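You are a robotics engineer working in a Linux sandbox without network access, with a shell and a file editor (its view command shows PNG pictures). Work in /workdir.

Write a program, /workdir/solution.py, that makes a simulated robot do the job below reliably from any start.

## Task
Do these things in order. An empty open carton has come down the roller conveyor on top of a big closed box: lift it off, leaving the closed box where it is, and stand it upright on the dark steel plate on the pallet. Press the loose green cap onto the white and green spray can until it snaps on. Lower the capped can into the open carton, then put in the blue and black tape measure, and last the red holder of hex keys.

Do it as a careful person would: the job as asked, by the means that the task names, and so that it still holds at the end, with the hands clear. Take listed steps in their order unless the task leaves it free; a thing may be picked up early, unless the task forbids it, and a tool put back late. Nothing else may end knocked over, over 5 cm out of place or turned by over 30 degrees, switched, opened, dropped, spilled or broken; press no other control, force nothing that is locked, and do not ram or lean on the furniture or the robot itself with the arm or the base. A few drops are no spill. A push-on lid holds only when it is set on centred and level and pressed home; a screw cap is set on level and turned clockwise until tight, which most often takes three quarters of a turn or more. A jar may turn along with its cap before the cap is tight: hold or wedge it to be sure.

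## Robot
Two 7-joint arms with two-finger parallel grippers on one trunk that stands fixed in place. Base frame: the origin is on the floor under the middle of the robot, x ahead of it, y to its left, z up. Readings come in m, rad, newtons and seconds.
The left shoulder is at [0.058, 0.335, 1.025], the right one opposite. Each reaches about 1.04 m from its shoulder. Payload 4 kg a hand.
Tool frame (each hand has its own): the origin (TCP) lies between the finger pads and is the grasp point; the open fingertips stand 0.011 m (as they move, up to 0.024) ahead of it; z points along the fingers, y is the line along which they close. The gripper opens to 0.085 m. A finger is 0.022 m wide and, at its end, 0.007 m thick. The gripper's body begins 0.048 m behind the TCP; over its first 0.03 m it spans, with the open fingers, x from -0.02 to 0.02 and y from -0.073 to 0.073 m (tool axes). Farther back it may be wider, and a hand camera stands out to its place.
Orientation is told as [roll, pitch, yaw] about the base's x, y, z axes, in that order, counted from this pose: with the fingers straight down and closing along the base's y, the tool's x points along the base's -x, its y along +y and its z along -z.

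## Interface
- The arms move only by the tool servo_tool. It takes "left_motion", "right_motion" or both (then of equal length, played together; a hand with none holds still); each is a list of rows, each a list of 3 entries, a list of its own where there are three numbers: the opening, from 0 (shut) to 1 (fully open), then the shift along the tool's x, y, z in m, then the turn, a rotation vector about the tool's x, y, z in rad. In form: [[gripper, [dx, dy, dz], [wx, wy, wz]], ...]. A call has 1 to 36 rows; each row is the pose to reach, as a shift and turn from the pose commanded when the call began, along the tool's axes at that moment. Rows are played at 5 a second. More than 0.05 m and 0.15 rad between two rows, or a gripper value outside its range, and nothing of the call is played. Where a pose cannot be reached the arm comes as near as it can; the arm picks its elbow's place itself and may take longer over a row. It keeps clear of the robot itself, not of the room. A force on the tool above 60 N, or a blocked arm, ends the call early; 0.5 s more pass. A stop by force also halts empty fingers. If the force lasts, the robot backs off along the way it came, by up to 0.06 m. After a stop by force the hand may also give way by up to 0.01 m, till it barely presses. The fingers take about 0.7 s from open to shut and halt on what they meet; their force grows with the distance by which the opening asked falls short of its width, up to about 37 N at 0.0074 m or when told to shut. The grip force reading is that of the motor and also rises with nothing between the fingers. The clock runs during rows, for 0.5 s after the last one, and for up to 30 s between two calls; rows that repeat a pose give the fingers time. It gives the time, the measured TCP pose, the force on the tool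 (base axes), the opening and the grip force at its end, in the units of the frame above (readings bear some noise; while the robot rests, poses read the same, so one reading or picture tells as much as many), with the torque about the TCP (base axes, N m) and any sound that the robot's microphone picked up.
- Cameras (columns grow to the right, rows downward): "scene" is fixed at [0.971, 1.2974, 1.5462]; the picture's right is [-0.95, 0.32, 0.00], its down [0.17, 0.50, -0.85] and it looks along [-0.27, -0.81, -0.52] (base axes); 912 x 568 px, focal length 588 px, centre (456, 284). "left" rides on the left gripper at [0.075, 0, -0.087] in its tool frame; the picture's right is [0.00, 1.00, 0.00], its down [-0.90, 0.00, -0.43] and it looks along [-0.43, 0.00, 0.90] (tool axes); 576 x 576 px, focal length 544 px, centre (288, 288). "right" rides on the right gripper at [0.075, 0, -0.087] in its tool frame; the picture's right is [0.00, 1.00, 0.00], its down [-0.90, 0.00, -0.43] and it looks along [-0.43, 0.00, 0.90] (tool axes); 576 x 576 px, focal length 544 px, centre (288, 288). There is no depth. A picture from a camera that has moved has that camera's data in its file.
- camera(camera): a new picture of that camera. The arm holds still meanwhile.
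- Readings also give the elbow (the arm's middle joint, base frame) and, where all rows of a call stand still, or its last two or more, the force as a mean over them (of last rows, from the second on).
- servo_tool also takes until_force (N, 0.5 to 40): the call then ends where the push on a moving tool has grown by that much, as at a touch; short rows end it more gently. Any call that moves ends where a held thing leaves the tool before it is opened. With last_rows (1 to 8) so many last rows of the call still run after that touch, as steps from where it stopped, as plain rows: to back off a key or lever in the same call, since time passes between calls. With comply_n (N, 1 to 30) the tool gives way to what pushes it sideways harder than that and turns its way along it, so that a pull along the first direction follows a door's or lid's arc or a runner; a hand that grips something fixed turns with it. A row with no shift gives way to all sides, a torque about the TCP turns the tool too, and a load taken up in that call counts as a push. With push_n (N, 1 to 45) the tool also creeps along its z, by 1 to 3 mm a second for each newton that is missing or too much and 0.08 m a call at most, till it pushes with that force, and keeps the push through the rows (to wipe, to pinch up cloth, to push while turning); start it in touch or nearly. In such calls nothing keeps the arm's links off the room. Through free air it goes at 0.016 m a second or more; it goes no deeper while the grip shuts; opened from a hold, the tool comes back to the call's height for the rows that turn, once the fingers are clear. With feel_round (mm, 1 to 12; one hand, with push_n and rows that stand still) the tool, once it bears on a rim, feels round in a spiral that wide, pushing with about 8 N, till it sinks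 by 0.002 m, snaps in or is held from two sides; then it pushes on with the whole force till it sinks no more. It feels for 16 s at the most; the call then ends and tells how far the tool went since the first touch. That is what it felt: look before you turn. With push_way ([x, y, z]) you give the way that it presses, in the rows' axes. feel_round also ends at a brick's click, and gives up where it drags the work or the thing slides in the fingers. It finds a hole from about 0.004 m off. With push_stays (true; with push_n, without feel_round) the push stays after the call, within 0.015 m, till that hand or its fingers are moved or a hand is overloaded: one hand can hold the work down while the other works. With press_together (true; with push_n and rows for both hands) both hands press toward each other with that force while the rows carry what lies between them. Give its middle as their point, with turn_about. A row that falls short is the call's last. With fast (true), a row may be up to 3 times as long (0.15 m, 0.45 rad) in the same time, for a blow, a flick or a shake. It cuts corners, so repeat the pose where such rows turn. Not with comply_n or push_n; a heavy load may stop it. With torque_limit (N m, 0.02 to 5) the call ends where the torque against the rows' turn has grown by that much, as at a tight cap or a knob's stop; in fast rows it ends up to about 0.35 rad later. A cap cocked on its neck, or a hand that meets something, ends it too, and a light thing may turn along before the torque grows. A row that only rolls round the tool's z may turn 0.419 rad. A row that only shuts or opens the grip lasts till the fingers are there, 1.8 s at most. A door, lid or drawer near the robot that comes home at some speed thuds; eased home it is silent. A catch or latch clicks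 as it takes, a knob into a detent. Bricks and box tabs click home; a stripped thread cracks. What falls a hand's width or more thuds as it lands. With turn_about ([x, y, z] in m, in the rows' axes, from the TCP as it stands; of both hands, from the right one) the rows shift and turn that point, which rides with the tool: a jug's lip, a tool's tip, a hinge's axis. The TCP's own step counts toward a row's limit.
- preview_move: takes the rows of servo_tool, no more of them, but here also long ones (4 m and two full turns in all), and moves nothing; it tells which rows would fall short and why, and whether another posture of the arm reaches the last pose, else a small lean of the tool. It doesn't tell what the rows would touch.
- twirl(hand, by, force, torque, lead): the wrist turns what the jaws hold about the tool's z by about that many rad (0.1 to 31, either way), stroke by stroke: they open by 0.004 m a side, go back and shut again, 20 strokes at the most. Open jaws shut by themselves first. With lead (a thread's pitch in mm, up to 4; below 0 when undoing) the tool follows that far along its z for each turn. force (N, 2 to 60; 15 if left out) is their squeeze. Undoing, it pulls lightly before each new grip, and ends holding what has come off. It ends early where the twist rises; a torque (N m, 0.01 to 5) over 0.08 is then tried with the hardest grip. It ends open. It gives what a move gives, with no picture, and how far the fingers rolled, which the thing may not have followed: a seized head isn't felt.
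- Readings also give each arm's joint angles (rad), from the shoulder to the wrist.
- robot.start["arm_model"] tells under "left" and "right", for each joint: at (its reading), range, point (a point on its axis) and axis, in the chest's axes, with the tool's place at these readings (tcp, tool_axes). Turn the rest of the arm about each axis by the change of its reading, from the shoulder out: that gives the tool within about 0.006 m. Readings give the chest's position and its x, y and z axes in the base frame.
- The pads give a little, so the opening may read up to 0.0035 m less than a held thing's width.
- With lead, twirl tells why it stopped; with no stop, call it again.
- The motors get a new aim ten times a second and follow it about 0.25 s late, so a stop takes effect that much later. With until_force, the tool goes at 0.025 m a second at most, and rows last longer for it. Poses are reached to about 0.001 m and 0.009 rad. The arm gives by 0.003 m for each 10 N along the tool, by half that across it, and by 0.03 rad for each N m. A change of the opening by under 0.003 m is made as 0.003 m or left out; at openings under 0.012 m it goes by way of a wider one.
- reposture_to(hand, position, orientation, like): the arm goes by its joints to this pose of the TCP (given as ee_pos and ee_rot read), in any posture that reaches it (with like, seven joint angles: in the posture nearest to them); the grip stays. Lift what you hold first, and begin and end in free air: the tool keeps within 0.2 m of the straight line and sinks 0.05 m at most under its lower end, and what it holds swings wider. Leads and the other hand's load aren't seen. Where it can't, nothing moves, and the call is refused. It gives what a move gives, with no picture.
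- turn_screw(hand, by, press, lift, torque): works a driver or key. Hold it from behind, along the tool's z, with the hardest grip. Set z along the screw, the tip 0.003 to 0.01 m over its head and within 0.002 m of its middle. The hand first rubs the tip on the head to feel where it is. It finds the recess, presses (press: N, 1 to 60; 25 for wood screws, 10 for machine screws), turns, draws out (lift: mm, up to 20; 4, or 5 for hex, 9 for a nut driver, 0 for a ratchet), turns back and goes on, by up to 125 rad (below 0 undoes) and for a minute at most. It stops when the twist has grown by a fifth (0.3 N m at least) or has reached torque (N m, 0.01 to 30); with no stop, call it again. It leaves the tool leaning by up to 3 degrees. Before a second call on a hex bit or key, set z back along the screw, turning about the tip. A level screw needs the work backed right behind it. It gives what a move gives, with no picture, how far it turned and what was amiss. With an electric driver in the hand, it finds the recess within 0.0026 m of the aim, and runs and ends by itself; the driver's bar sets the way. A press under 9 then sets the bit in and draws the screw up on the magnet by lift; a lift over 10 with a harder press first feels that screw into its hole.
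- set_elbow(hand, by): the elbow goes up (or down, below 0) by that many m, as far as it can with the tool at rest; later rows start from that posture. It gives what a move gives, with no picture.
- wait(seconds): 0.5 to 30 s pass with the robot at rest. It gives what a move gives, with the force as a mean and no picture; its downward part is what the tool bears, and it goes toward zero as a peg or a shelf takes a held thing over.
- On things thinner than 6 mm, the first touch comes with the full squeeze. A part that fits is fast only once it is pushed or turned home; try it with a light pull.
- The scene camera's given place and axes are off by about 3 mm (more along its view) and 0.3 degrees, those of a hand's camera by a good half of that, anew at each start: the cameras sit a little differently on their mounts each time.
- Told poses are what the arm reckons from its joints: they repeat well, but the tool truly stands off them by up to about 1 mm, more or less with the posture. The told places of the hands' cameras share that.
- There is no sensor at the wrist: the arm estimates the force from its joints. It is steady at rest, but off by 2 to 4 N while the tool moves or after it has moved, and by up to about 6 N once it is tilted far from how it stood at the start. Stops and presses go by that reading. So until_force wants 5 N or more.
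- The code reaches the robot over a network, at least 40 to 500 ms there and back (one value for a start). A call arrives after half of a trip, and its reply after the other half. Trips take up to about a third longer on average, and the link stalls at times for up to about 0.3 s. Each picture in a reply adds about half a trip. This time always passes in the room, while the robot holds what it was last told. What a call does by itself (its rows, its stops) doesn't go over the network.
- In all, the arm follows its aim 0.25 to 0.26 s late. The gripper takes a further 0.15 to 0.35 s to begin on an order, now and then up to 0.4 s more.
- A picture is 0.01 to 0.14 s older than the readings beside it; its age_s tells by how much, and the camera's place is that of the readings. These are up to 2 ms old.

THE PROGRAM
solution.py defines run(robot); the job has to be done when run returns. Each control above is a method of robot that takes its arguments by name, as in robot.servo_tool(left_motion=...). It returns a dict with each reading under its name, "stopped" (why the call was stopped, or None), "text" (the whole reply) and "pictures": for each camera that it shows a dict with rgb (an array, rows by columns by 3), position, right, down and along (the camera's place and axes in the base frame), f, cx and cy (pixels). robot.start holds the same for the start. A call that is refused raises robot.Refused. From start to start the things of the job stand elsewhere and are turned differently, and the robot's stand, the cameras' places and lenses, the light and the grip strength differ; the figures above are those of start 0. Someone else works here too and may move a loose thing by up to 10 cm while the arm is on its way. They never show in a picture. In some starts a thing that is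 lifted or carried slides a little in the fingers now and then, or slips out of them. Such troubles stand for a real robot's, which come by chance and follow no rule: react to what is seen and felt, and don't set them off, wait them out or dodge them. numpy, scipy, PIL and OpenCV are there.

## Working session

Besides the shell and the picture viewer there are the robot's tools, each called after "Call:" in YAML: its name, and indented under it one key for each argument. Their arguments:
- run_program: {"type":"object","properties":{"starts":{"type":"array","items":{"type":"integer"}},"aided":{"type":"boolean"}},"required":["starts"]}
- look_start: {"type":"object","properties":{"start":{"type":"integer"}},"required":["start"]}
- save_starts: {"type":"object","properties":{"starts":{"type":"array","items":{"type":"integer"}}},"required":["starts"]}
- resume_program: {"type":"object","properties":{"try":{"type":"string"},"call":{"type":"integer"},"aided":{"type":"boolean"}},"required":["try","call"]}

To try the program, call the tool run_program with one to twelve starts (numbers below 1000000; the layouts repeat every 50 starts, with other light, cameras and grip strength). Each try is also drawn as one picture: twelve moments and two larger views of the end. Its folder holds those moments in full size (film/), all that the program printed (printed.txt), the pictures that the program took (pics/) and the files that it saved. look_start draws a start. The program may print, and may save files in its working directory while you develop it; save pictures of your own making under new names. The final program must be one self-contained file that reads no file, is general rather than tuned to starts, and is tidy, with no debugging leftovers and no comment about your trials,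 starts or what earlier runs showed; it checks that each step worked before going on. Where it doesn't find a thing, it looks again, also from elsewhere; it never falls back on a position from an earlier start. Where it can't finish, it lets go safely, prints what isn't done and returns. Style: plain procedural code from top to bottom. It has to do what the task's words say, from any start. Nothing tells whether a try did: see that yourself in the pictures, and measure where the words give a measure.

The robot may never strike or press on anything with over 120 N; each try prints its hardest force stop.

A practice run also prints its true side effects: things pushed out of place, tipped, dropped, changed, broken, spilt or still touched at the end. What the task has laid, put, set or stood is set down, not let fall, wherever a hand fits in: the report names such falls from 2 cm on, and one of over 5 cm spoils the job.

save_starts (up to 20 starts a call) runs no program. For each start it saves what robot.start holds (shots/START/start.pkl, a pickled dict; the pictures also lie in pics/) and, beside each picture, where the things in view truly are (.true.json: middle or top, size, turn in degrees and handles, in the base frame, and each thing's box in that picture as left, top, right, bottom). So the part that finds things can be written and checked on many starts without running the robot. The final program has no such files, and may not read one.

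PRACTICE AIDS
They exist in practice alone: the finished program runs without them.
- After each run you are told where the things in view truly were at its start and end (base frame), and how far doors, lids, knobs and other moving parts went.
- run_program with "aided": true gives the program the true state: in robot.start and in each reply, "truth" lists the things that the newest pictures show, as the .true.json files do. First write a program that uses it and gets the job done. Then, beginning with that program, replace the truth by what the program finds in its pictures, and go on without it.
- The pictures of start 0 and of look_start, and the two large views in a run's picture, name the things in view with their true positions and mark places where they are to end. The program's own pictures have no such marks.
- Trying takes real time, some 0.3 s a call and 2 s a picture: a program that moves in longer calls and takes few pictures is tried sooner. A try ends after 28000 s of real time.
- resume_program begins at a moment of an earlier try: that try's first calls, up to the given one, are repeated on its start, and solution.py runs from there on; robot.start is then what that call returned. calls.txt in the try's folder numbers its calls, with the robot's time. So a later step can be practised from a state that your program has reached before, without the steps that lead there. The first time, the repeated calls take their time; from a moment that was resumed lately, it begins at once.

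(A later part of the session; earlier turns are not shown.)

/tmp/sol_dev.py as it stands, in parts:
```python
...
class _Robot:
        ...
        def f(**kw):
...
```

Call:
run_program:
  starts: [236,237,238,239,240,241,242,243,244,245,246,247]

```text
start 236: the program ran to its end; ended at 313 s after 128 calls; force stops 0; side effects: none; picture: runs/055_start236/film.png
truly, at the start (base frame, m): open cardboard box middle [0.922, 0.478, 0.93], turned -135.0 degrees; steel plate top [0.629, -0.912, 0.728], turned -135.0 degrees; chain lube can middle [0.453, -0.415, 0.809], turned -7.0 degrees; tape measure middle [0.774, -0.39, 0.761], turned -3.0 degrees; hex key set middle [0.524, -0.598, 0.742], turned -148.0 degrees; cardboard box middle [0.926, 0.477, 0.695], turned -135.0 degrees
truly, at the end (base frame, m): open cardboard box middle [0.307, -0.818, 0.818], turned 109.0 degrees; steel plate top [0.629, -0.912, 0.728], turned -135.0 degrees; chain lube can middle [0.323, -0.729, 0.815], turned -17.0 degrees; tape measure middle [0.343, -0.87, 0.767], turned -116.0 degrees; hex key set middle [0.28, -0.814, 0.748], turned 109.0 degrees; cardboard box middle [0.926, 0.477, 0.695], turned -135.0 degrees; lid middle [0.323, -0.729, 0.887], turned -173.0 degrees
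All done.

start 237: the program ran to its end; ended at 281 s after 127 calls; force stops 0; side effects: none; picture: runs/055_start237/film.png
truly, at the start (base frame, m): open cardboard box middle [0.922, 0.478, 0.93], turned -135.0 degrees; steel plate top [0.629, -0.912, 0.728], turned -135.0 degrees; chain lube can middle [0.531, -0.435, 0.809], turned -82.0 degrees; tape measure middle [0.621, -0.478, 0.761], turned -129.0 degrees; hex key set middle [0.77, -0.477, 0.742], turned 4.0 degrees; cardboard box middle [0.926, 0.477, 0.695], turned -135.0 degrees
truly, at the end (base frame, m): open cardboard box middle [0.324, -0.8, 0.818], turned 89.0 degrees; steel plate top [0.629, -0.912, 0.728], turned -135.0 degrees; chain lube can middle [0.365, -0.717, 0.815], turned -112.0 degrees; tape measure middle [0.359, -0.84, 0.767], turned 44.0 degrees; hex key set middle [0.299, -0.792, 0.748], turned -1.0 degrees; cardboard box middle [0.926, 0.477, 0.695], turned -135.0 degrees; lid middle [0.365, -0.717, 0.887], turned 166.0 degrees
All done.

start 238: the program ran to its end; ended at 304 s after 144 calls; force stops 0; side effects: none; picture: runs/055_start238/film.png
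truly, at the start (base frame, m): open cardboard box middle [0.922, 0.478, 0.93], turned -135.0 degrees; chain lube can middle [0.607, -0.356, 0.809], turned 64.0 degrees; tape measure middle [0.719, -0.326, 0.761], turned 48.0 degrees; hex key set middle [0.389, -0.426, 0.742], turned -67.0 degrees; cardboard box middle [0.926, 0.477, 0.695], turned -135.0 degrees
truly, at the end (base frame, m): open cardboard box middle [0.357, -0.788, 0.818], turned 79.0 degrees; steel plate top [0.63, -0.912, 0.728], turned -135.0 degrees; chain lube can middle [0.333, -0.7, 0.815], turned 8.0 degrees; tape measure middle [0.326, -0.837, 0.767], turned -56.0 degrees; hex key set middle [0.385, -0.78, 0.748], turned -101.0 degrees; cardboard box middle [0.926, 0.477, 0.695], turned -135.0 degrees; lid middle [0.333, -0.7, 0.887], turned 112.0 degrees
The key holder slipped out of the right hand.
All done.

start 239: the program ran to its end; ended at 420 s after 193 calls; force stops 0; side effects: none; picture: runs/055_start239/film.png
truly, at the start (base frame, m): open cardboard box middle [0.922, 0.478, 0.93], turned -135.0 degrees; steel plate top [0.629, -0.912, 0.728], turned -135.0 degrees; chain lube can middle [0.687, -0.327, 0.809], turned -57.0 degrees; tape measure middle [0.658, -0.546, 0.761], turned 168.0 degrees; hex key set middle [0.459, -0.518, 0.742], turned 170.0 degrees; cardboard box middle [0.926, 0.477, 0.695], turned -135.0 degrees
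truly, at the end (base frame, m): open cardboard box middle [0.255, -0.83, 0.818], turned 78.0 degrees; steel plate top [0.629, -0.912, 0.728], turned -135.0 degrees; chain lube can middle [0.225, -0.739, 0.815], turned -113.0 degrees; tape measure middle [0.268, -0.829, 0.767], turned 123.0 degrees; hex key set middle [0.213, -0.883, 0.748], turned 168.0 degrees; cardboard box middle [0.926, 0.477, 0.695], turned -135.0 degrees; lid middle [0.225, -0.739, 0.887], turned 154.0 degrees
The tape slipped out of the right hand.
The tape slipped out of the right hand.
The tape is out of reach.
The tape is out of reach.
All done.

start 240: the program ran to its end; ended at 373 s after 184 calls; force stops 0; side effects: none; picture: runs/055_start240/film.png
truly, at the start (base frame, m): open cardboard box middle [0.364, 0.99, 0.93], turned -90.0 degrees; steel plate top [1.14, -0.2, 0.728], turned -90.0 degrees; chain lube can middle [0.835, 0.113, 0.809], turned -69.0 degrees; tape measure middle [0.815, 0.264, 0.761], turned -149.0 degrees; hex key set middle [0.791, -0.113, 0.742], turned -38.0 degrees; cardboard box middle [0.367, 0.992, 0.695], turned -90.0 degrees
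truly, at the end (base frame, m): open cardboard box middle [0.753, -0.45, 0.818], turned 90.0 degrees; steel plate top [1.14, -0.2, 0.728], turned -90.0 degrees; chain lube can middle [0.799, -0.533, 0.815], turned -144.0 degrees; tape measure middle [0.729, -0.392, 0.767], turned -180.0 degrees; hex key set middle [0.727, -0.482, 0.748], turned -91.0 degrees; cardboard box middle [0.367, 0.992, 0.695], turned -90.0 degrees; lid middle [0.799, -0.533, 0.887], turned -157.0 degrees
The cap slipped out of the right hand.
The capped can slipped out of the right hand.
All done.

start 241: the program ran to its end; ended at 284 s after 126 calls; force stops 0; side effects: none; picture: runs/055_start241/film.png
truly, at the start (base frame, m): open cardboard box middle [0.922, 0.478, 0.93], turned -135.0 degrees; steel plate top [0.629, -0.912, 0.728], turned -135.0 degrees; chain lube can middle [0.456, -0.33, 0.809], turned -102.0 degrees; tape measure middle [0.687, -0.482, 0.761], turned 61.0 degrees; hex key set middle [0.812, -0.513, 0.742], turned 128.0 degrees; cardboard box middle [0.926, 0.477, 0.695], turned -135.0 degrees
truly, at the end (base frame, m): open cardboard box middle [0.321, -0.801, 0.818], turned 109.0 degrees; steel plate top [0.629, -0.912, 0.728], turned -135.0 degrees; chain lube can middle [0.335, -0.713, 0.815], turned -128.0 degrees; tape measure middle [0.364, -0.825, 0.767], turned -116.0 degrees; hex key set middle [0.287, -0.881, 0.748], turned 64.0 degrees; cardboard box middle [0.926, 0.477, 0.695], turned -135.0 degrees; lid middle [0.335, -0.713, 0.887], turned -173.0 degrees
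All done.

start 242: the program ran to its end; ended at 321 s after 158 calls; force stops 0; side effects: none; picture: runs/055_start242/film.png
truly, at the start (base frame, m): open cardboard box middle [0.264, 0.99, 0.93], turned -90.0 degrees; steel plate top [1.04, -0.2, 0.728], turned -90.0 degrees; chain lube can middle [0.546, -0.098, 0.809], turned -85.0 degrees; tape measure middle [0.826, 0.134, 0.761], turned -111.0 degrees; hex key set middle [0.78, -0.015, 0.742], turned 42.0 degrees; cardboard box middle [0.267, 0.992, 0.695], turned -90.0 degrees
truly, at the end (base frame, m): open cardboard box middle [0.653, -0.439, 0.818], turned 89.0 degrees; steel plate top [1.04, -0.2, 0.728], turned -90.0 degrees; chain lube can middle [0.591, -0.367, 0.815], turned -114.0 degrees; tape measure middle [0.613, -0.485, 0.767], turned 179.0 degrees; hex key set middle [0.677, -0.394, 0.748], turned 89.0 degrees; cardboard box middle [0.267, 0.992, 0.695], turned -90.0 degrees; lid middle [0.591, -0.367, 0.887], turned -135.0 degrees
The key holder is no longer where it was.
All done.

start 243: the program ran to its end; ended at 290 s after 144 calls; force stops 0; side effects: none; picture: runs/055_start243/film.png
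truly, at the start (base frame, m): open cardboard box middle [0.922, 0.407, 0.93], turned -135.0 degrees; steel plate top [0.63, -0.983, 0.728], turned -135.0 degrees; chain lube can middle [0.34, -0.503, 0.809], turned -143.0 degrees; tape measure middle [0.601, -0.59, 0.761], turned -50.0 degrees; hex key set middle [0.811, -0.562, 0.742], turned -69.0 degrees; cardboard box middle [0.926, 0.407, 0.695], turned -135.0 degrees
truly, at the end (base frame, m): open cardboard box middle [0.392, -0.795, 0.818], turned 159.0 degrees; steel plate top [0.63, -0.983, 0.728], turned -135.0 degrees; chain lube can middle [0.303, -0.813, 0.815], turned -178.0 degrees; tape measure middle [0.415, -0.85, 0.767], turned 24.0 degrees; hex key set middle [0.403, -0.778, 0.748], turned -21.0 degrees; cardboard box middle [0.926, 0.407, 0.695], turned -135.0 degrees; lid middle [0.303, -0.813, 0.887], turned 160.0 degrees
The key holder is no longer where it was.
All done.

start 244: the program ran to its end; ended at 274 s after 127 calls; force stops 0; side effects: none; picture: runs/055_start244/film.png
truly, at the start (base frame, m): open cardboard box middle [0.922, 0.478, 0.93], turned -135.0 degrees; steel plate top [0.63, -0.912, 0.728], turned -135.0 degrees; chain lube can middle [0.639, -0.525, 0.809], turned -118.0 degrees; tape measure middle [0.793, -0.47, 0.761], turned 129.0 degrees; hex key set middle [0.706, -0.348, 0.742], turned 64.0 degrees; cardboard box middle [0.926, 0.477, 0.695], turned -135.0 degrees
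truly, at the end (base frame, m): open cardboard box middle [0.324, -0.812, 0.818], turned 109.0 degrees; steel plate top [0.63, -0.912, 0.728], turned -135.0 degrees; chain lube can middle [0.338, -0.721, 0.815], turned -128.0 degrees; tape measure middle [0.375, -0.866, 0.767], turned 154.0 degrees; hex key set middle [0.296, -0.798, 0.748], turned -70.0 degrees; cardboard box middle [0.926, 0.477, 0.695], turned -135.0 degrees; lid middle [0.338, -0.721, 0.887], turned -173.0 degrees
All done.

start 245: the program ran to its end; ended at 309 s after 145 calls; force stops 0; side effects: none; picture: runs/055_start245/film.png
truly, at the start (base frame, m): open cardboard box middle [0.922, 0.478, 0.93], turned -135.0 degrees; steel plate top [0.63, -0.912, 0.728], turned -135.0 degrees; chain lube can middle [0.501, -0.518, 0.809], turned -166.0 degrees; tape measure middle [0.711, -0.354, 0.761], turned 37.0 degrees; hex key set middle [0.757, -0.549, 0.742], turned 0.0 degrees; cardboard box middle [0.926, 0.477, 0.695], turned -135.0 degrees
truly, at the end (base frame, m): open cardboard box middle [0.38, -0.762, 0.818], turned 169.0 degrees; steel plate top [0.63, -0.912, 0.728], turned -135.0 degrees; chain lube can middle [0.311, -0.708, 0.815], turned 154.0 degrees; tape measure middle [0.434, -0.752, 0.767], turned -56.0 degrees; hex key set middle [0.369, -0.795, 0.748], turned -11.0 degrees; cardboard box middle [0.926, 0.477, 0.695], turned -135.0 degrees; lid middle [0.311, -0.708, 0.887], turned 155.0 degrees
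The tape slipped out of the right hand.
All done.

start 246: the program ran to its end; ended at 818 s after 429 calls; force stops 0; side effects: lube/cap on the floor; picture: runs/055_start246/film.png
truly, at the start (base frame, m): open cardboard box middle [0.264, 0.94, 0.93], turned -90.0 degrees; steel plate top [1.04, -0.25, 0.728], turned -90.0 degrees; chain lube can middle [0.556, -0.046, 0.809], turned -60.0 degrees; tape measure middle [0.702, 0.195, 0.761], turned -106.0 degrees; hex key set middle [0.834, 0.144, 0.742], turned -26.0 degrees; cardboard box middle [0.267, 0.942, 0.695], turned -90.0 degrees
truly, at the end (base frame, m): open cardboard box middle [0.651, -0.436, 0.818], turned 89.0 degrees; steel plate top [1.04, -0.25, 0.728], turned -90.0 degrees; chain lube can middle [0.556, -0.046, 0.809], turned -60.0 degrees; tape measure middle [0.702, 0.195, 0.761], turned -106.0 degrees; hex key set middle [0.834, 0.144, 0.742], turned -26.0 degrees; cardboard box middle [0.267, 0.942, 0.695], turned -90.0 degrees
The cap slipped out of the right hand.
The cap is nowhere to be seen.
The cap is nowhere to be seen.
The cap is nowhere to be seen.
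The cap is nowhere to be seen.
The cap is nowhere to be seen.
The cap is nowhere to be seen.
The cap is nowhere to be seen.
The cap is nowhere to be seen.
The cap is nowhere to be seen.
The cap is nowhere to be seen.
The cap is nowhere to be seen.
The cap is nowhere to be seen.
The cap is nowhere to be seen.
The cap is nowhere to be seen.
Not done: capping the can, packing the can, packing the tape measure, packing the hex keys

start 247: the program ran to its end; ended at 269 s after 126 calls; force stops 0; side effects: none; picture: runs/055_start247/film.png
truly, at the start (base frame, m): open cardboard box middle [0.922, 0.478, 0.93], turned -135.0 degrees; steel plate top [0.629, -0.912, 0.728], turned -135.0 degrees; chain lube can middle [0.45, -0.38, 0.809], turned -166.0 degrees; tape measure middle [0.785, -0.468, 0.761], turned 53.0 degrees; hex key set middle [0.542, -0.567, 0.742], turned 101.0 degrees; cardboard box middle [0.926, 0.477, 0.695], turned -135.0 degrees
truly, at the end (base frame, m): open cardboard box middle [0.324, -0.817, 0.818], turned 99.0 degrees; steel plate top [0.629, -0.912, 0.728], turned -135.0 degrees; chain lube can middle [0.354, -0.728, 0.815], turned 159.0 degrees; tape measure middle [0.373, -0.866, 0.767], turned -36.0 degrees; hex key set middle [0.295, -0.798, 0.748], turned 99.0 degrees; cardboard box middle [0.926, 0.477, 0.695], turned -135.0 degrees; lid middle [0.354, -0.728, 0.887], turned 175.0 degrees
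All done.
```

View /workdir/runs/055_start246/film.png

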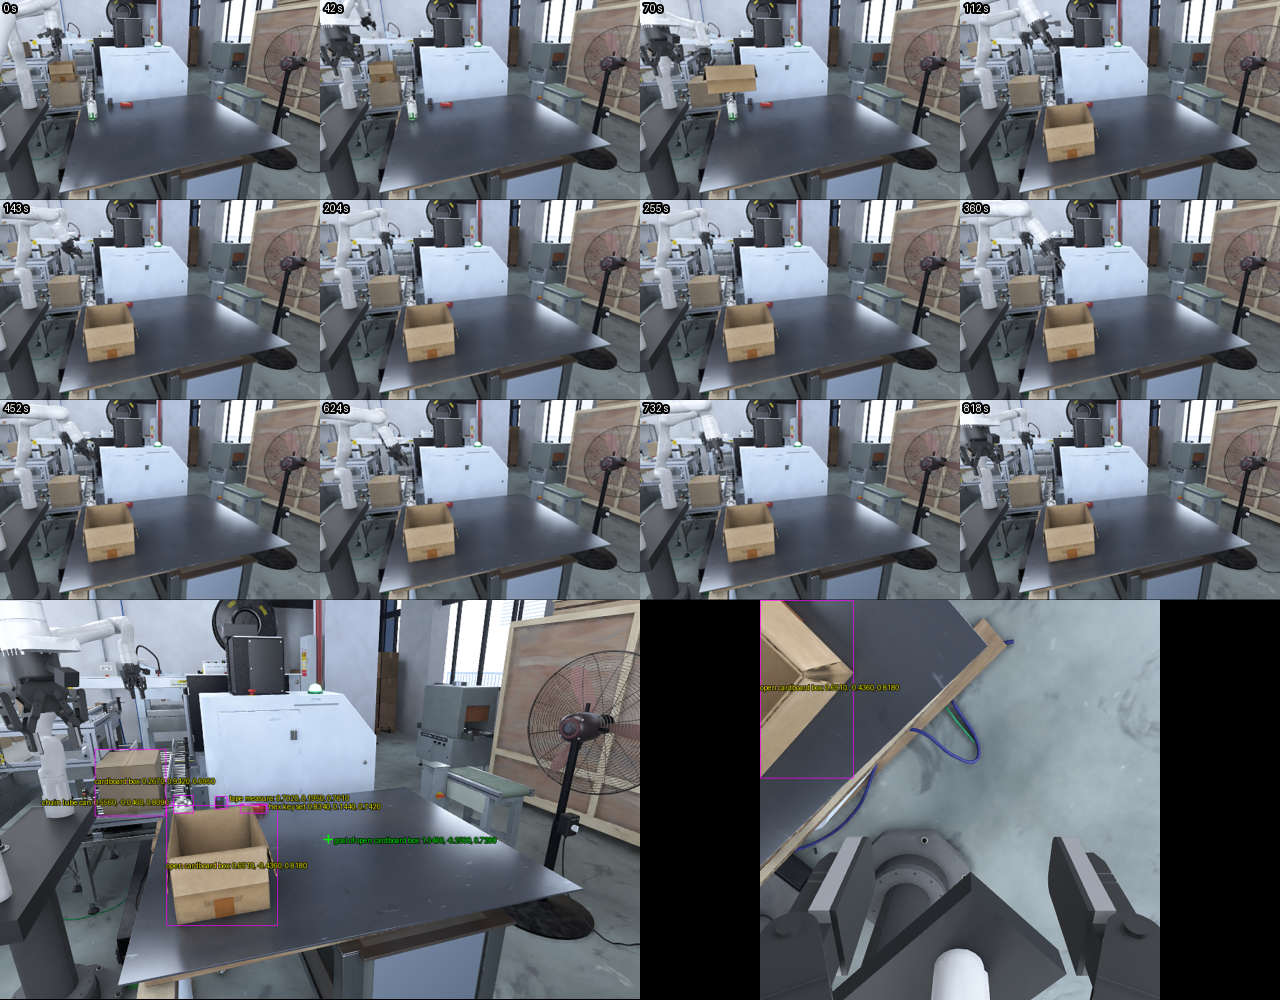

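```bash
cd /workdir; sed -n 40,64p runs/055_start246/calls.txt | tr '\n' ';'; ls runs/055_start246/pics | grep png | head -24 | tr '\n' ' '; echo; grep -n -A14 "STEP cap_can" runs/050_start146/log.txt | cut -c1-150; for f in runs/*/log.txt; do grep -H -B3 "MISHAP The cap slipped" $f | grep "left the tool" | cut -c6-130; done
```

```text
40 85.6 s servo_tool;41 87.0 s servo_tool;42 91.1 s reposture_to;43 97.2 s servo_tool;44 99.5 s servo_tool;45 100.9 s servo_tool;46 103.4 s servo_tool;47 105.0 s servo_tool;48 106.4 s servo_tool;49 112.4 s reposture_to;50 112.7 s camera;51 117.3 s servo_tool;52 117.5 s camera;53 119.5 s servo_tool;54 119.8 s camera;55 121.3 s servo_tool;56 125.1 s servo_tool;57 127.3 s servo_tool;58 128.6 s servo_tool;59 130.3 s servo_tool;60 132.0 s wait;61 133.4 s servo_tool;62 134.7 s servo_tool;63 137.0 s reposture_to;64 137.2 s camera;000_left.png 000_right.png 000_scene.png 005_right.png 008_right.png 010_right.png 013_right.png 021_left.png 023_left.png 026_left.png 030_left.png 032_left.png 044_right.png 047_right.png 066_right.png 068_right.png 071_right.png 083_right.png 085_right.png 088_right.png 090_right.png 093_right.png 095_right.png 098_right.png 
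93: 153.5 STEP cap_can
94- 153.5    hold cap [0.    0.    0.    0.785] tilt 8 worth 1.00
95- 159.1 #74 servo r 16 [0.535 0.165 0.976] w0.0853/0 F [2. 0. 1.] q [ 0.7  0.9 -0.2  0.7  0.2  1.4 -0.1]  
96- 159.1 #75 PIC right
97- 159.1    refit cap 0.72 [0.54  0.172 0.726 0.   ] err [ 0.   1.9 -2.1] yaw -0 tilt 0
98- 160.9 #76 servo r 4 [0.534 0.165 0.83 ] w0.0853/0 F [0. 0. 2.] q [ 0.7  1.  -0.2  1.   0.2  1.  -0.1]  
99- 160.9 #77 PIC right
100- 160.9    refit cap 0.73 [0.54  0.171 0.726 0.   ] err [-0.1  1.5 -1.7] yaw -0 tilt 0
101- 160.9    plate err -1.7
102- 162.9 #78 servo r 1 [0.531 0.164 0.828] w0.0853/0 F [-1.  0.  1.] q [ 0.7  1.  -0.2  1.   0.2  1.  -0.1]  
103- 166.6 #79 servo r 15 [0.541 0.172 0.756] w0.0853/0 F [2. 0. 1.] q [ 0.7  1.1 -0.2  1.   0.2  0.9 -0.1]  
104- 168.4 #80 servo r 1 [0.54  0.172 0.757] w0.0623/10 F [2. 0. 4.] q [ 0.7  1.1 -0.2  1.   0.2  0.9 -0.1]  
105- 169.7 #81 servo r 3 [0.54  0.171 0.799] w0.0621/11 F [-0. -0. -1.] q [ 0.7  1.1 -0.2  0.9  0.2  1.  -0.1]  
106- 173.2 #82 servo r 14 [ 0.506 -0.073  1.   ] w0.0621/11 F [-1.  1.  1.] q [ 0.4  0.4 -0.2  1.5  0.1  1.1 -0.1]  
107- 173.2 #83 PIC right
024_start32/log.txt- 127.6 #54 servo r 3 [0.59  0.119 0.799] w0.0628/0 F [-1. -0.  1.] q [ 0.6  1.1 -0.2  0.9  0.2  1.  -0. ]
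024_start32/log.txt- 156.7 #70 servo r 10 [ 0.585 -0.101  0.988] w0.0612/0 F [-0.  1.  0.] q [ 0.4  0.6  0.1  1.3 -0.   1.2  
025_start19/log.txt- 178.4 #72 servo r 3 [ 0.533 -0.07   0.789] w0.0640/9 F [1. 1. 1.] q [ 1.3  1.   0.8  1.8  0.1  0.4 -1.5]
025_start20/log.txt- 185.7 #87 servo r 8 [ 0.432 -0.47   0.984] w0.0621/0 F [-0.  0.  1.] q [ 0.9 -0.2  1.2  2.4  0.9  0.2 -0
026_start33/log.txt- 195.6 #92 servo r 10 [0.593 0.052 0.988] w0.0589/0 F [ 2.  0. -1.] q [ 0.7  0.7  0.1  1.1 -0.   1.1 -0.1
029_start11/log.txt- 131.3 #55 servo r 13 [ 0.551 -0.331  0.946] w0.0584/0 F [ 1.  0. -1.] q [-0.2  0.5 -0.3  1.5  0.2  1.1 -
029_start33/log.txt- 132.6 #57 servo r 19 [ 0.634 -0.101  0.951] w0.0592/0 F [-1. -0. -2.] q [ 0.3  0.6 -0.1  1.3  0.1  0.9 -
034_start23/log.txt- 122.8 #54 servo r 16 [ 0.516 -0.365  0.84 ] w0.0593/0 F [-0. -0.  1.] q [-0.3  0.6 -0.3  1.8  0.3  0.8 -
036_start55/log.txt- 131.9 #53 servo r 3 [ 0.537 -0.297  0.8  ] w0.0589/0 F [ 0. -0. -0.] q [-0.1  0.7 -0.3  1.7  0.3  0.7 -0
042_start85/log.txt- 129.6 #56 servo r 3 [ 0.573 -0.265  0.802] w0.0590/0 F [ 0. -1. -1.] q [-0.   0.8 -0.3  1.6  0.3  0.8 -0
042_start90/log.txt- 138.3 #58 servo r 3 [0.64  0.22  0.807] w0.0595/0 F [ 1. -0. -0.] q [ 0.7  1.  -0.   1.3  0.2  0.  -0.2]
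042_start90/log.txt- 172.1 #78 servo r 13 [0.721 0.045 0.903] w0.0592/0 F [ 0.  1. -0.] q [ 0.5  0.8 -0.   1.5  0.   0.1  0. 
042_start90/log.txt- 205.3 #98 servo r 8 [0.72  0.044 0.919] w0.0592/0 F [-0. -1.  1.] q [ 0.5  0.8 -0.   1.5  0.   0.1 -0. ]
046_start90/log.txt- 132.1 #59 servo r 13 [0.719 0.045 0.808] w0.0589/0 F [-0. -1. -1.] q [ 0.5  0.9  0.   1.5  0.2 -0.1 -0.2
047_start121/log.txt- 130.9 #58 servo r 14 [ 0.56  -0.355  0.897] w0.0596/0 F [ 1. -0.  1.] q [-0.2  0.6 -0.3  1.5  0.2  1.  
047_start126/log.txt- 121.1 #58 servo r 3 [0.539 0.219 0.803] w0.0592/0 F [ 1.  0. -1.] q [ 0.8  1.1 -0.2  0.9  0.2  0.9 -0.2
049_start130/log.txt- 128.3 #60 servo r 16 [ 0.49  -0.349  0.863] w0.0592/0 F [-2.  2.  2.] q [-0.2  0.5 -0.3  1.8  0.2  0.8 
```

Call:
run_program:
  starts: [248,249,250,251,252,253,254,255,256,257,258,259]

```text
start 248: the program ran to its end; ended at 346 s after 144 calls; force stops 0; side effects: none; picture: runs/056_start248/film.png
truly, at the start (base frame, m): open cardboard box middle [0.922, 0.478, 0.93], turned -135.0 degrees; steel plate top [0.63, -0.912, 0.728], turned -135.0 degrees; chain lube can middle [0.552, -0.443, 0.809], turned 11.0 degrees; tape measure middle [0.67, -0.297, 0.761], turned -49.0 degrees; hex key set middle [0.395, -0.526, 0.742], turned 130.0 degrees; cardboard box middle [0.926, 0.477, 0.695], turned -135.0 degrees
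truly, at the end (base frame, m): open cardboard box middle [0.332, -0.793, 0.818], turned 169.0 degrees; steel plate top [0.63, -0.912, 0.728], turned -135.0 degrees; chain lube can middle [0.424, -0.771, 0.815], turned -30.0 degrees; tape measure middle [0.323, -0.763, 0.767], turned -56.0 degrees; hex key set middle [0.258, -0.802, 0.748], turned 169.0 degrees; cardboard box middle [0.926, 0.477, 0.695], turned -135.0 degrees; lid middle [0.424, -0.771, 0.887], turned 155.0 degrees
The tape slipped out of the right hand.
All done.

start 249: the program ran to its end; ended at 309 s after 144 calls; force stops 0; side effects: none; picture: runs/056_start249/film.png
truly, at the start (base frame, m): open cardboard box middle [0.922, 0.478, 0.93], turned -135.0 degrees; steel plate top [0.63, -0.912, 0.728], turned -135.0 degrees; chain lube can middle [0.448, -0.423, 0.809], turned 6.0 degrees; tape measure middle [0.771, -0.479, 0.761], turned -95.0 degrees; hex key set middle [0.633, -0.662, 0.742], turned -131.0 degrees; cardboard box middle [0.926, 0.477, 0.695], turned -135.0 degrees
truly, at the end (base frame, m): open cardboard box middle [0.356, -0.794, 0.818], turned 89.0 degrees; steel plate top [0.63, -0.912, 0.728], turned -135.0 degrees; chain lube can middle [0.397, -0.711, 0.815], turned -25.0 degrees; tape measure middle [0.395, -0.833, 0.767], turned -136.0 degrees; hex key set middle [0.333, -0.782, 0.748], turned 89.0 degrees; cardboard box middle [0.926, 0.477, 0.695], turned -135.0 degrees; lid middle [0.397, -0.711, 0.887], turned 168.0 degrees
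All done.

start 250: the program ran to its end; ended at 326 s after 132 calls; force stops 0; side effects: none; picture: runs/056_start250/film.png
truly, at the start (base frame, m): open cardboard box middle [0.922, 0.478, 0.93], turned -135.0 degrees; steel plate top [0.63, -0.912, 0.728], turned -135.0 degrees; chain lube can middle [0.424, -0.376, 0.809], turned 140.0 degrees; tape measure middle [0.712, -0.416, 0.761], turned -97.0 degrees; hex key set middle [0.508, -0.457, 0.742], turned 40.0 degrees; cardboard box middle [0.926, 0.477, 0.695], turned -135.0 degrees
truly, at the end (base frame, m): open cardboard box middle [0.355, -0.786, 0.818], turned 79.0 degrees; steel plate top [0.63, -0.912, 0.728], turned -135.0 degrees; chain lube can middle [0.322, -0.696, 0.815], turned 84.0 degrees; tape measure middle [0.319, -0.822, 0.767], turned 124.0 degrees; hex key set middle [0.379, -0.772, 0.748], turned -101.0 degrees; cardboard box middle [0.926, 0.477, 0.695], turned -135.0 degrees; lid middle [0.322, -0.696, 0.887], turned 153.0 degrees
All done.

start 251: the program ran to its end; ended at 295 s after 143 calls; force stops 0; side effects: none; picture: runs/056_start251/film.png
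truly, at the start (base frame, m): open cardboard box middle [0.922, 0.407, 0.93], turned -135.0 degrees; chain lube can middle [0.453, -0.566, 0.809], turned 7.0 degrees; tape measure middle [0.764, -0.467, 0.761], turned 107.0 degrees; hex key set middle [0.652, -0.571, 0.742], turned 106.0 degrees; cardboard box middle [0.926, 0.407, 0.695], turned -135.0 degrees
truly, at the end (base frame, m): open cardboard box middle [0.319, -0.799, 0.818], turned 129.0 degrees; chain lube can middle [0.234, -0.766, 0.815], turned -57.0 degrees; tape measure middle [0.357, -0.86, 0.767], turned 174.0 degrees; hex key set middle [0.326, -0.776, 0.748], turned 128.0 degrees; cardboard box middle [0.926, 0.407, 0.695], turned -135.0 degrees; lid middle [0.234, -0.766, 0.887], turned 131.0 degrees
The capped can slipped out of the right hand.
All done.

start 252: the program ran to its end; ended at 362 s after 162 calls; force stops 0; side effects: tape measure was dropped, not set down; tape measure was let fall 19 cm into its place; picture: runs/056_start252/film.png
truly, at the start (base frame, m): open cardboard box middle [0.922, 0.478, 0.93], turned -135.0 degrees; steel plate top [0.63, -0.912, 0.728], turned -135.0 degrees; chain lube can middle [0.506, -0.539, 0.809], turned -80.0 degrees; tape measure middle [0.851, -0.486, 0.761], turned -113.0 degrees; hex key set middle [0.734, -0.591, 0.742], turned -25.0 degrees; cardboard box middle [0.926, 0.477, 0.695], turned -135.0 degrees
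truly, at the end (base frame, m): open cardboard box middle [0.371, -0.775, 0.818], turned 169.0 degrees; steel plate top [0.63, -0.912, 0.728], turned -135.0 degrees; chain lube can middle [0.301, -0.718, 0.815], turned -104.0 degrees; tape measure middle [0.43, -0.749, 0.75], turned 79.0 degrees; hex key set middle [0.36, -0.806, 0.748], turned -11.0 degrees; cardboard box middle [0.926, 0.477, 0.695], turned -135.0 degrees; lid middle [0.301, -0.718, 0.887], turned 156.0 degrees
The tape slipped out of the right hand.
All done.

start 253: the program ran to its end; ended at 284 s after 127 calls; force stops 0; side effects: none; picture: runs/056_start253/film.png
truly, at the start (base frame, m): open cardboard box middle [0.887, 0.443, 0.93], turned -135.0 degrees; steel plate top [0.594, -0.947, 0.728], turned -135.0 degrees; chain lube can middle [0.518, -0.609, 0.809], turned 93.0 degrees; tape measure middle [0.798, -0.507, 0.761], turned -172.0 degrees; hex key set middle [0.696, -0.624, 0.742], turned 148.0 degrees; cardboard box middle [0.89, 0.442, 0.695], turned -135.0 degrees
truly, at the end (base frame, m): open cardboard box middle [0.325, -0.81, 0.818], turned 119.0 degrees; steel plate top [0.594, -0.947, 0.728], turned -135.0 degrees; chain lube can middle [0.243, -0.769, 0.815], turned 18.0 degrees; tape measure middle [0.339, -0.871, 0.767], turned 165.0 degrees; hex key set middle [0.341, -0.797, 0.748], turned 119.0 degrees; cardboard box middle [0.89, 0.442, 0.695], turned -135.0 degrees; lid middle [0.243, -0.769, 0.887], turned 120.0 degrees
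All done.

start 254: the program ran to its end; ended at 463 s after 217 calls; force stops 0; side effects: none; picture: runs/056_start254/film.png
truly, at the start (base frame, m): open cardboard box middle [0.364, 0.84, 0.93], turned -90.0 degrees; steel plate top [1.14, -0.35, 0.728], turned -90.0 degrees; chain lube can middle [0.598, -0.154, 0.809], turned -11.0 degrees; tape measure middle [0.724, -0.151, 0.761], turned -15.0 degrees; hex key set middle [0.884, -0.205, 0.742], turned -164.0 degrees; cardboard box middle [0.367, 0.842, 0.695], turned -90.0 degrees
truly, at the end (base frame, m): open cardboard box middle [0.774, -0.52, 0.818], turned 99.0 degrees; steel plate top [1.14, -0.35, 0.728], turned -90.0 degrees; chain lube can middle [0.695, -0.465, 0.815], turned -17.0 degrees; tape measure middle [0.799, -0.605, 0.767], turned -36.0 degrees; hex key set middle [0.816, -0.477, 0.748], turned -126.0 degrees; cardboard box middle [0.367, 0.842, 0.695], turned -90.0 degrees; lid middle [0.695, -0.465, 0.887], turned -115.0 degrees
The key holder slipped out of the right hand.
The fingers met something on their way to the key holder.
The key holder slipped out of the right hand.
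All done.

start 255: the program ran to its end; ended at 300 s after 148 calls; force stops 0; side effects: none; picture: runs/056_start255/film.png
truly, at the start (base frame, m): open cardboard box middle [0.887, 0.442, 0.93], turned -135.0 degrees; chain lube can middle [0.305, -0.561, 0.809], turned 46.0 degrees; tape measure middle [0.519, -0.437, 0.761], turned -92.0 degrees; hex key set middle [0.422, -0.589, 0.742], turned 57.0 degrees; cardboard box middle [0.89, 0.442, 0.695], turned -135.0 degrees
truly, at the end (base frame, m): open cardboard box middle [0.292, -0.899, 0.818], turned 69.0 degrees; steel plate top [0.594, -0.948, 0.728], turned -135.0 degrees; chain lube can middle [0.276, -0.804, 0.815], turned 26.0 degrees; tape measure middle [0.248, -0.925, 0.767], turned -66.0 degrees; hex key set middle [0.316, -0.892, 0.748], turned 69.0 degrees; cardboard box middle [0.89, 0.442, 0.695], turned -135.0 degrees; lid middle [0.276, -0.804, 0.887], turned 159.0 degrees
The key holder slipped out of the right hand.
All done.

start 256: the program ran to its end; ended at 336 s after 164 calls; force stops 0; side effects: none; picture: runs/056_start256/film.png
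truly, at the start (base frame, m): open cardboard box middle [0.922, 0.478, 0.93], turned -135.0 degrees; steel plate top [0.629, -0.912, 0.728], turned -135.0 degrees; chain lube can middle [0.528, -0.371, 0.809], turned 62.0 degrees; tape measure middle [0.657, -0.528, 0.761], turned 171.0 degrees; hex key set middle [0.466, -0.552, 0.742], turned -125.0 degrees; cardboard box middle [0.926, 0.477, 0.695], turned -135.0 degrees
truly, at the end (base frame, m): open cardboard box middle [0.297, -0.842, 0.818], turned 79.0 degrees; steel plate top [0.629, -0.912, 0.728], turned -135.0 degrees; chain lube can middle [0.355, -0.769, 0.815], turned 5.0 degrees; tape measure middle [0.266, -0.897, 0.767], turned 169.0 degrees; hex key set middle [0.267, -0.822, 0.752], turned 79.0 degrees; cardboard box middle [0.926, 0.477, 0.695], turned -135.0 degrees; lid middle [0.355, -0.769, 0.887], turned 157.0 degrees
The key holder slipped out of the right hand.
The key holder slipped out of the right hand.
All done.

start 257: the program ran to its end; ended at 304 s after 130 calls; force stops 0; side effects: none; picture: runs/056_start257/film.png
truly, at the start (base frame, m): open cardboard box middle [0.922, 0.478, 0.93], turned -135.0 degrees; steel plate top [0.63, -0.912, 0.728], turned -135.0 degrees; chain lube can middle [0.379, -0.428, 0.809], turned 177.0 degrees; tape measure middle [0.752, -0.476, 0.761], turned -11.0 degrees; hex key set middle [0.702, -0.331, 0.742], turned -88.0 degrees; cardboard box middle [0.926, 0.477, 0.695], turned -135.0 degrees
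truly, at the end (base frame, m): open cardboard box middle [0.325, -0.801, 0.818], turned 89.0 degrees; steel plate top [0.63, -0.912, 0.728], turned -135.0 degrees; chain lube can middle [0.372, -0.719, 0.815], turned 147.0 degrees; tape measure middle [0.318, -0.862, 0.767], turned 0.0 degrees; hex key set middle [0.287, -0.788, 0.748], turned -45.0 degrees; cardboard box middle [0.926, 0.477, 0.695], turned -135.0 degrees; lid middle [0.372, -0.719, 0.887], turned 169.0 degrees
All done.

start 258: the program ran to its end; ended at 327 s after 133 calls; force stops 0; side effects: none; picture: runs/056_start258/film.png
truly, at the start (base frame, m): open cardboard box middle [0.922, 0.478, 0.93], turned -135.0 degrees; steel plate top [0.629, -0.912, 0.728], turned -135.0 degrees; chain lube can middle [0.401, -0.374, 0.809], turned -83.0 degrees; tape measure middle [0.602, -0.402, 0.761], turned -35.0 degrees; hex key set middle [0.445, -0.617, 0.742], turned 85.0 degrees; cardboard box middle [0.926, 0.477, 0.695], turned -135.0 degrees
truly, at the end (base frame, m): open cardboard box middle [0.293, -0.893, 0.818], turned 69.0 degrees; steel plate top [0.629, -0.912, 0.728], turned -135.0 degrees; chain lube can middle [0.281, -0.798, 0.815], turned -149.0 degrees; tape measure middle [0.25, -0.916, 0.767], turned -66.0 degrees; hex key set middle [0.319, -0.888, 0.748], turned 69.0 degrees; cardboard box middle [0.926, 0.477, 0.695], turned -135.0 degrees; lid middle [0.281, -0.798, 0.887], turned 144.0 degrees
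All done.

start 259: the program ran to its end; ended at 270 s after 126 calls; force stops 0; side effects: none; picture: runs/056_start259/film.png
truly, at the start (base frame, m): open cardboard box middle [0.922, 0.407, 0.93], turned -135.0 degrees; steel plate top [0.629, -0.983, 0.728], turned -135.0 degrees; chain lube can middle [0.477, -0.469, 0.809], turned -93.0 degrees; tape measure middle [0.68, -0.383, 0.761], turned 59.0 degrees; hex key set middle [0.633, -0.623, 0.742], turned -4.0 degrees; cardboard box middle [0.926, 0.407, 0.695], turned -135.0 degrees
truly, at the end (base frame, m): open cardboard box middle [0.36, -0.789, 0.818], turned 130.0 degrees; steel plate top [0.629, -0.983, 0.728], turned -135.0 degrees; chain lube can middle [0.277, -0.755, 0.815], turned -174.0 degrees; tape measure middle [0.354, -0.845, 0.767], turned -6.0 degrees; hex key set middle [0.369, -0.764, 0.748], turned -51.0 degrees; cardboard box middle [0.926, 0.407, 0.695], turned -135.0 degrees; lid middle [0.277, -0.755, 0.887], turned 129.0 degrees
All done.
```

```bash
cd /workdir; sed -n 104,162p runs/056_start252/calls.txt | awk '{printf "%s %s %s; ", $1,$2,substr($4,1,4)}'; echo; python3 - <<'EOF'
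import cv2,glob,numpy as np
fs=sorted(glob.glob('/workdir/runs/056_start252/pics/*_right.png'))[-12:]
print([f.split('/')[-1][:3] for f in fs])
ims=[cv2.putText(cv2.resize(cv2.imread(f),(320,320),interpolation=cv2.INTER_AREA),f.split('/')[-1][:3],(5,25),0,.8,(0,255,255),2) for f in fs]
cv2.imwrite('/workdir/v/m.png',np.vstack([np.hstack(ims[i:i+4]) for i in (0,4,8)]))
EOF
```

```text
104 229.8 serv; 105 231.4 serv; 106 234.8 repo; 107 235.1 came; 108 238.7 repo; 109 239.0 came; 110 242.9 serv; 111 244.5 serv; 112 244.7 came; 113 246.6 serv; 114 246.8 came; 115 248.2 serv; 116 252.7 serv; 117 254.5 serv; 118 256.0 serv; 119 261.2 serv; 120 262.9 wait; 121 264.9 serv; 122 267.4 repo; 123 267.7 came; 124 271.6 repo; 125 271.9 came; 126 275.8 repo; 127 276.0 came; 128 279.7 serv; 129 280.0 came; 130 282.1 serv; 131 282.4 came; 132 283.9 serv; 133 287.8 serv; 134 290.1 serv; 135 291.6 serv; 136 294.6 serv; 137 303.3 serv; 138 305.3 serv; 139 307.8 serv; 140 309.2 serv; 141 312.0 serv; 142 313.4 serv; 143 316.7 repo; 144 317.0 came; 145 322.0 serv; 146 325.0 serv; 147 325.2 came; 148 327.4 serv; 149 327.7 came; 150 329.3 serv; 151 333.0 serv; 152 334.8 serv; 153 336.1 serv; 154 341.1 serv; 155 349.1 serv; 156 350.6 serv; 157 352.8 serv; 158 354.1 serv; 159 356.8 serv; 160 358.4 serv; 161 361.6 repo; 162 361.9 came; 
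['139', '142', '144', '155', '157', '159', '162', '164', '179', '182', '184', '199']
```

View /workdir/v/m.png

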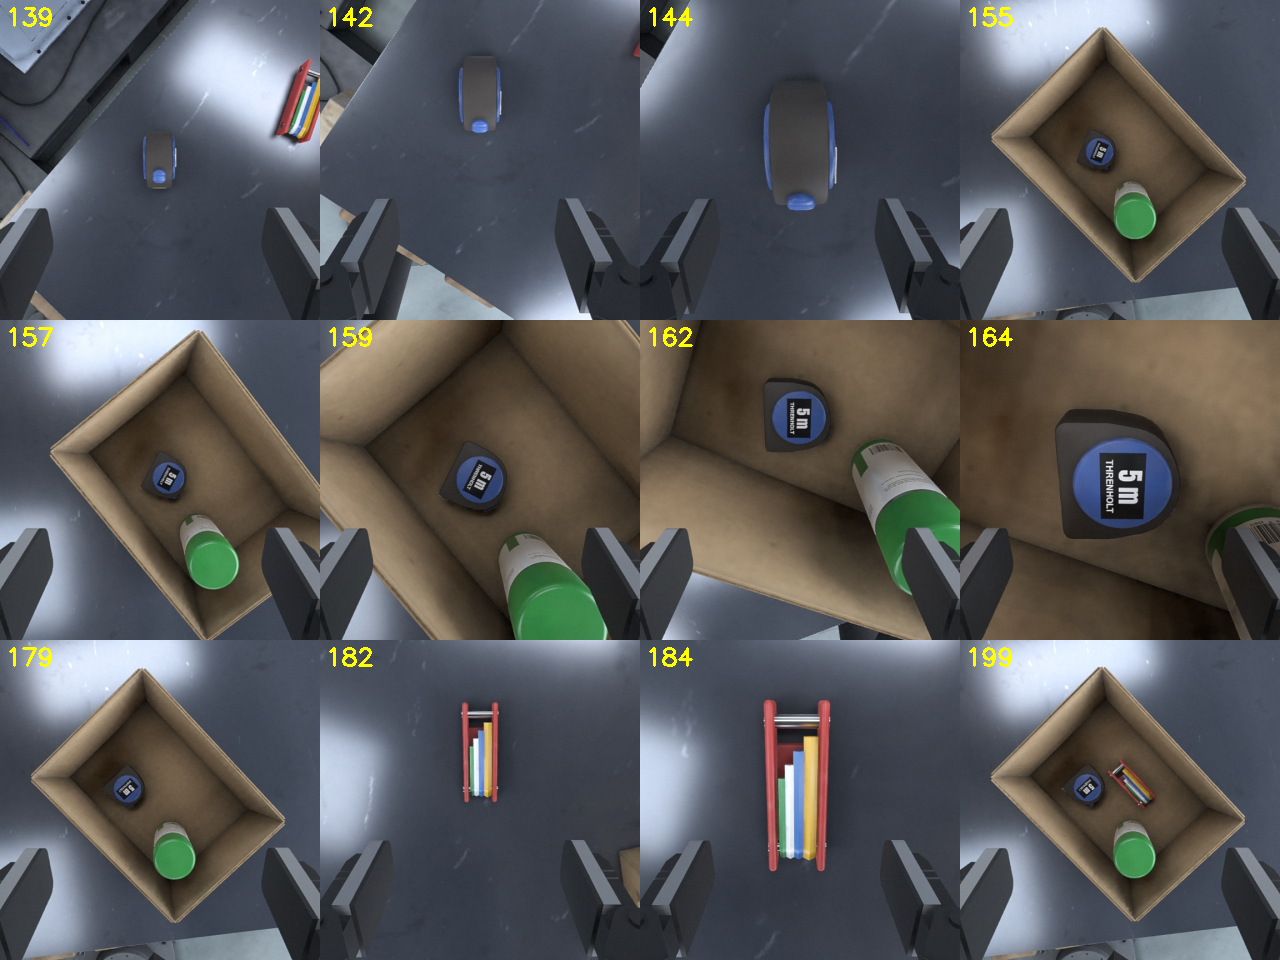

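```bash
cd /workdir && cat > t36.py <<'EOF'
import glob,re,numpy as np
n=0;tot=0;rows=[]
for f in sorted(glob.glob('/workdir/runs/0[2-5]*/log.txt')):
    L=open(f).read().split('\n'); carton=None; tot+=1; tg=None
    for i,l in enumerate(L):
        m=re.search(r'detect carton [\d.]+ \[(.*?)\]',l)
        if m: carton=np.array(m.group(1).split(),float)
        if 'MISHAP' in l and 'slipped' in l and 'carton' not in l and carton is not None:
            j=max(k for k in range(i) if re.search(r'#\d+ (servo|repos)',L[k]))
            p=np.array(re.search(r'\[(.*?)\]',L[j]).group(1).split(),float)
            c,s=np.cos(carton[3]),np.sin(carton[3]); d=p[:2]-carton[:2]; loc=np.array([c*d[0]+s*d[1],-s*d[0]+c*d[1]])
            n+=1
            if abs(loc[0])<.16 and abs(loc[1])<.125:
                after=[x for x in L[i+1:i+22] if 'hold ' in x or 'STEP' in x][:2]
                print(f.split('/')[-2],l.split('MISHAP')[1],np.round(loc,2),p[2],'|',' / '.join(a[7:].strip()[:70] for a in after))
print(n,'slips in',tot,'logs')
EOF
python3 t36.py
```

```text
025_start23  The key holder slipped out of the right hand. [0.08 0.  ] 0.939 | hold key holder [-0.     0.     0.     3.142] tilt 0 worth 0.50
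026_start33  The key holder slipped out of the right hand. [-0.06  0.04] 0.932 | hold key holder [-0. -0. -0.  0.] tilt 0 worth 0.64
029_start37  The tape slipped out of the right hand. [-0.02 -0.01] 0.99 | STEP clear_hands
98 slips in 201 logs
```

```bash
cd /workdir && cat mkres.py; cat z_st.py | cut -c1-220 | head -30; for r in 025_start23 026_start33; do echo $r; awk '/MISHAP The key holder slipped/{f=1} f' runs/$r/log.txt | grep "detect key" | cut -c1-90 | sed -n '1p;$p'; done; ls runs/056_start252/pics | head -14 | tr '\n' ' '; cat runs/056_start252/pics/005_right.json | head -c 600
```

```text
# mkres.py RUN pic# 'step args' -> z_st.py : resume harness with state rebuilt from the run's survey pictures and the truth at a picture
import sys,base64,zlib
from tr import *
run,k=sys.argv[1],int(sys.argv[2])
P=list(pics(run)); V=[view(p,w) for n,h,p,T,w in P[:4]]
T0={}; [T0.update(x[3]) for x in P[:4]]
pose,fit=max([detect(v,'cap',[.728],in_range) for v in V],key=lambda x:x[1])
steel=bare_steel(V,pose[:3]); T={}
for x in P:
    if x[0]<=k: T.update(x[3])
th={n:[*map(float,tp(T,n)[:2]),.728,float(tp(T,n)[3])] for n in sys.argv[3].split(',')}
open('z_st.py','w').write(f'''

import base64,zlib
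def _resumed(robot):
    held.update(left=None,right=None)
    state.update({{"robot":robot,"reading":robot.start,"cap on":{'capped can' in th},"carton stands":True,"way back":{{}},"blocked":[],"plate":.728,"opening":{{'left':.06,'right':robot.start['right_grip_width']}},"cast":{{'left':np.zeros(3),'right':np.array({list(map(float,P[0][2]['cast']))},np.float32)}}}})
    state['steel']=np.array({list(map(float,pose[:3]))}),np.frombuffer(zlib.decompress(base64.b64decode({base64.b64encode(zlib.compress(np.minimum(steel*500,255).astype(np.uint8).tobytes()))})),np.uint8).reshape(440,440)/500
    things.update({{n:np.array(p) for n,p in {th}.items()}})
    {sys.argv[5] if sys.argv[5:] else 'pass'}
    first=[1]
    def again(step,*a):
        if first: first.pop(); raise Mishap('resumed')
        step(*a)
    print({sys.argv[4]})
_run=_resumed
''')
state.update(plate=.728,steel=(pose[:3],steel)); things.update({n:np.array(p) for n,p in th.items()})
for n in th:
    if n!='carton' and not in_carton(things[n]):
        g,o=nearest_wall(things[n]); print(n,g,o)
        try: print(carton_retreat(o,[m for m in things if in_carton(things[m])]+[n]))
        except Exception as e: print(e)


import base64,zlib
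def _resumed(robot):
    held.update(left=None,right=None)
    state.update({"robot":robot,"reading":robot.start,"cap on":True,"carton stands":True,"way back":{},"blocked":[],"plate":.728,"opening":{'left':.06,'right':robot.start['right_grip_width']},"cast":{'left':np.zeros(3),'
    state['steel']=np.array([0.5446189841238476, 0.1689685909971358, 0.728]),np.frombuffer(zlib.decompress(base64.b64decode(b'eJztnWdbFFkWgPcHgCSR1IQGJGckSJAsIggigiAiiJjTOLrmnMess/t/96ZKTeiC7eqCed73w3wpu5+xX8+pc889detf/w
    things.update({n:np.array(p) for n,p in {'carton': [0.654, -0.427, 0.728, 1.5533430342749532], 'capped can': [0.62, -0.125, 0.728, -0.03490658503988659], 'tape': [0.812, 0.053, 0.728, -0.5235987755982988], 'key holde
    state["cap on"]=False
    first=[1]
    def again(step,*a):
        if first: first.pop(); raise Mishap('resumed')
        step(*a)
    print(attempt(again,pack,"capped can","lying can"))
_run=_resumed
025_start23
 386.3    detect key holder 0.42 [ 0.279 -0.741  0.728  2.338] err [-0.6  1.3 -6.1] yaw 1 
 426.4    detect key holder 0.42 [ 0.291 -0.749  0.728  2.353] err [-0.7  1.8 -6.1] yaw 1 
026_start33
 459.0    detect key holder 0.46 [ 0.611 -0.513  0.728  0.822] err [ 2.9 -1.4 -5.9] yaw 0 
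 505.0    detect key holder 0.43 [ 0.606 -0.512  0.728  0.771] err [ 3.2 -1.2 -5.9] yaw -1
000_left.json 000_left.png 000_right.json 000_right.png 000_scene.json 000_scene.png 005_right.json 005_right.png 008_right.json 008_right.png 011_right.json 011_right.png 013_right.json 013_right.png {"position": [0.6063, -0.0797, 1.369], "right": [0.4188, -0.9081, -0.0024], "down": [-0.906, -0.4176, -0.0691], "along": [0.0618, 0.031, -0.9976], "f": 544.0, "cx": 288.0, "cy": 288.0, "age_s": 0.11}
```

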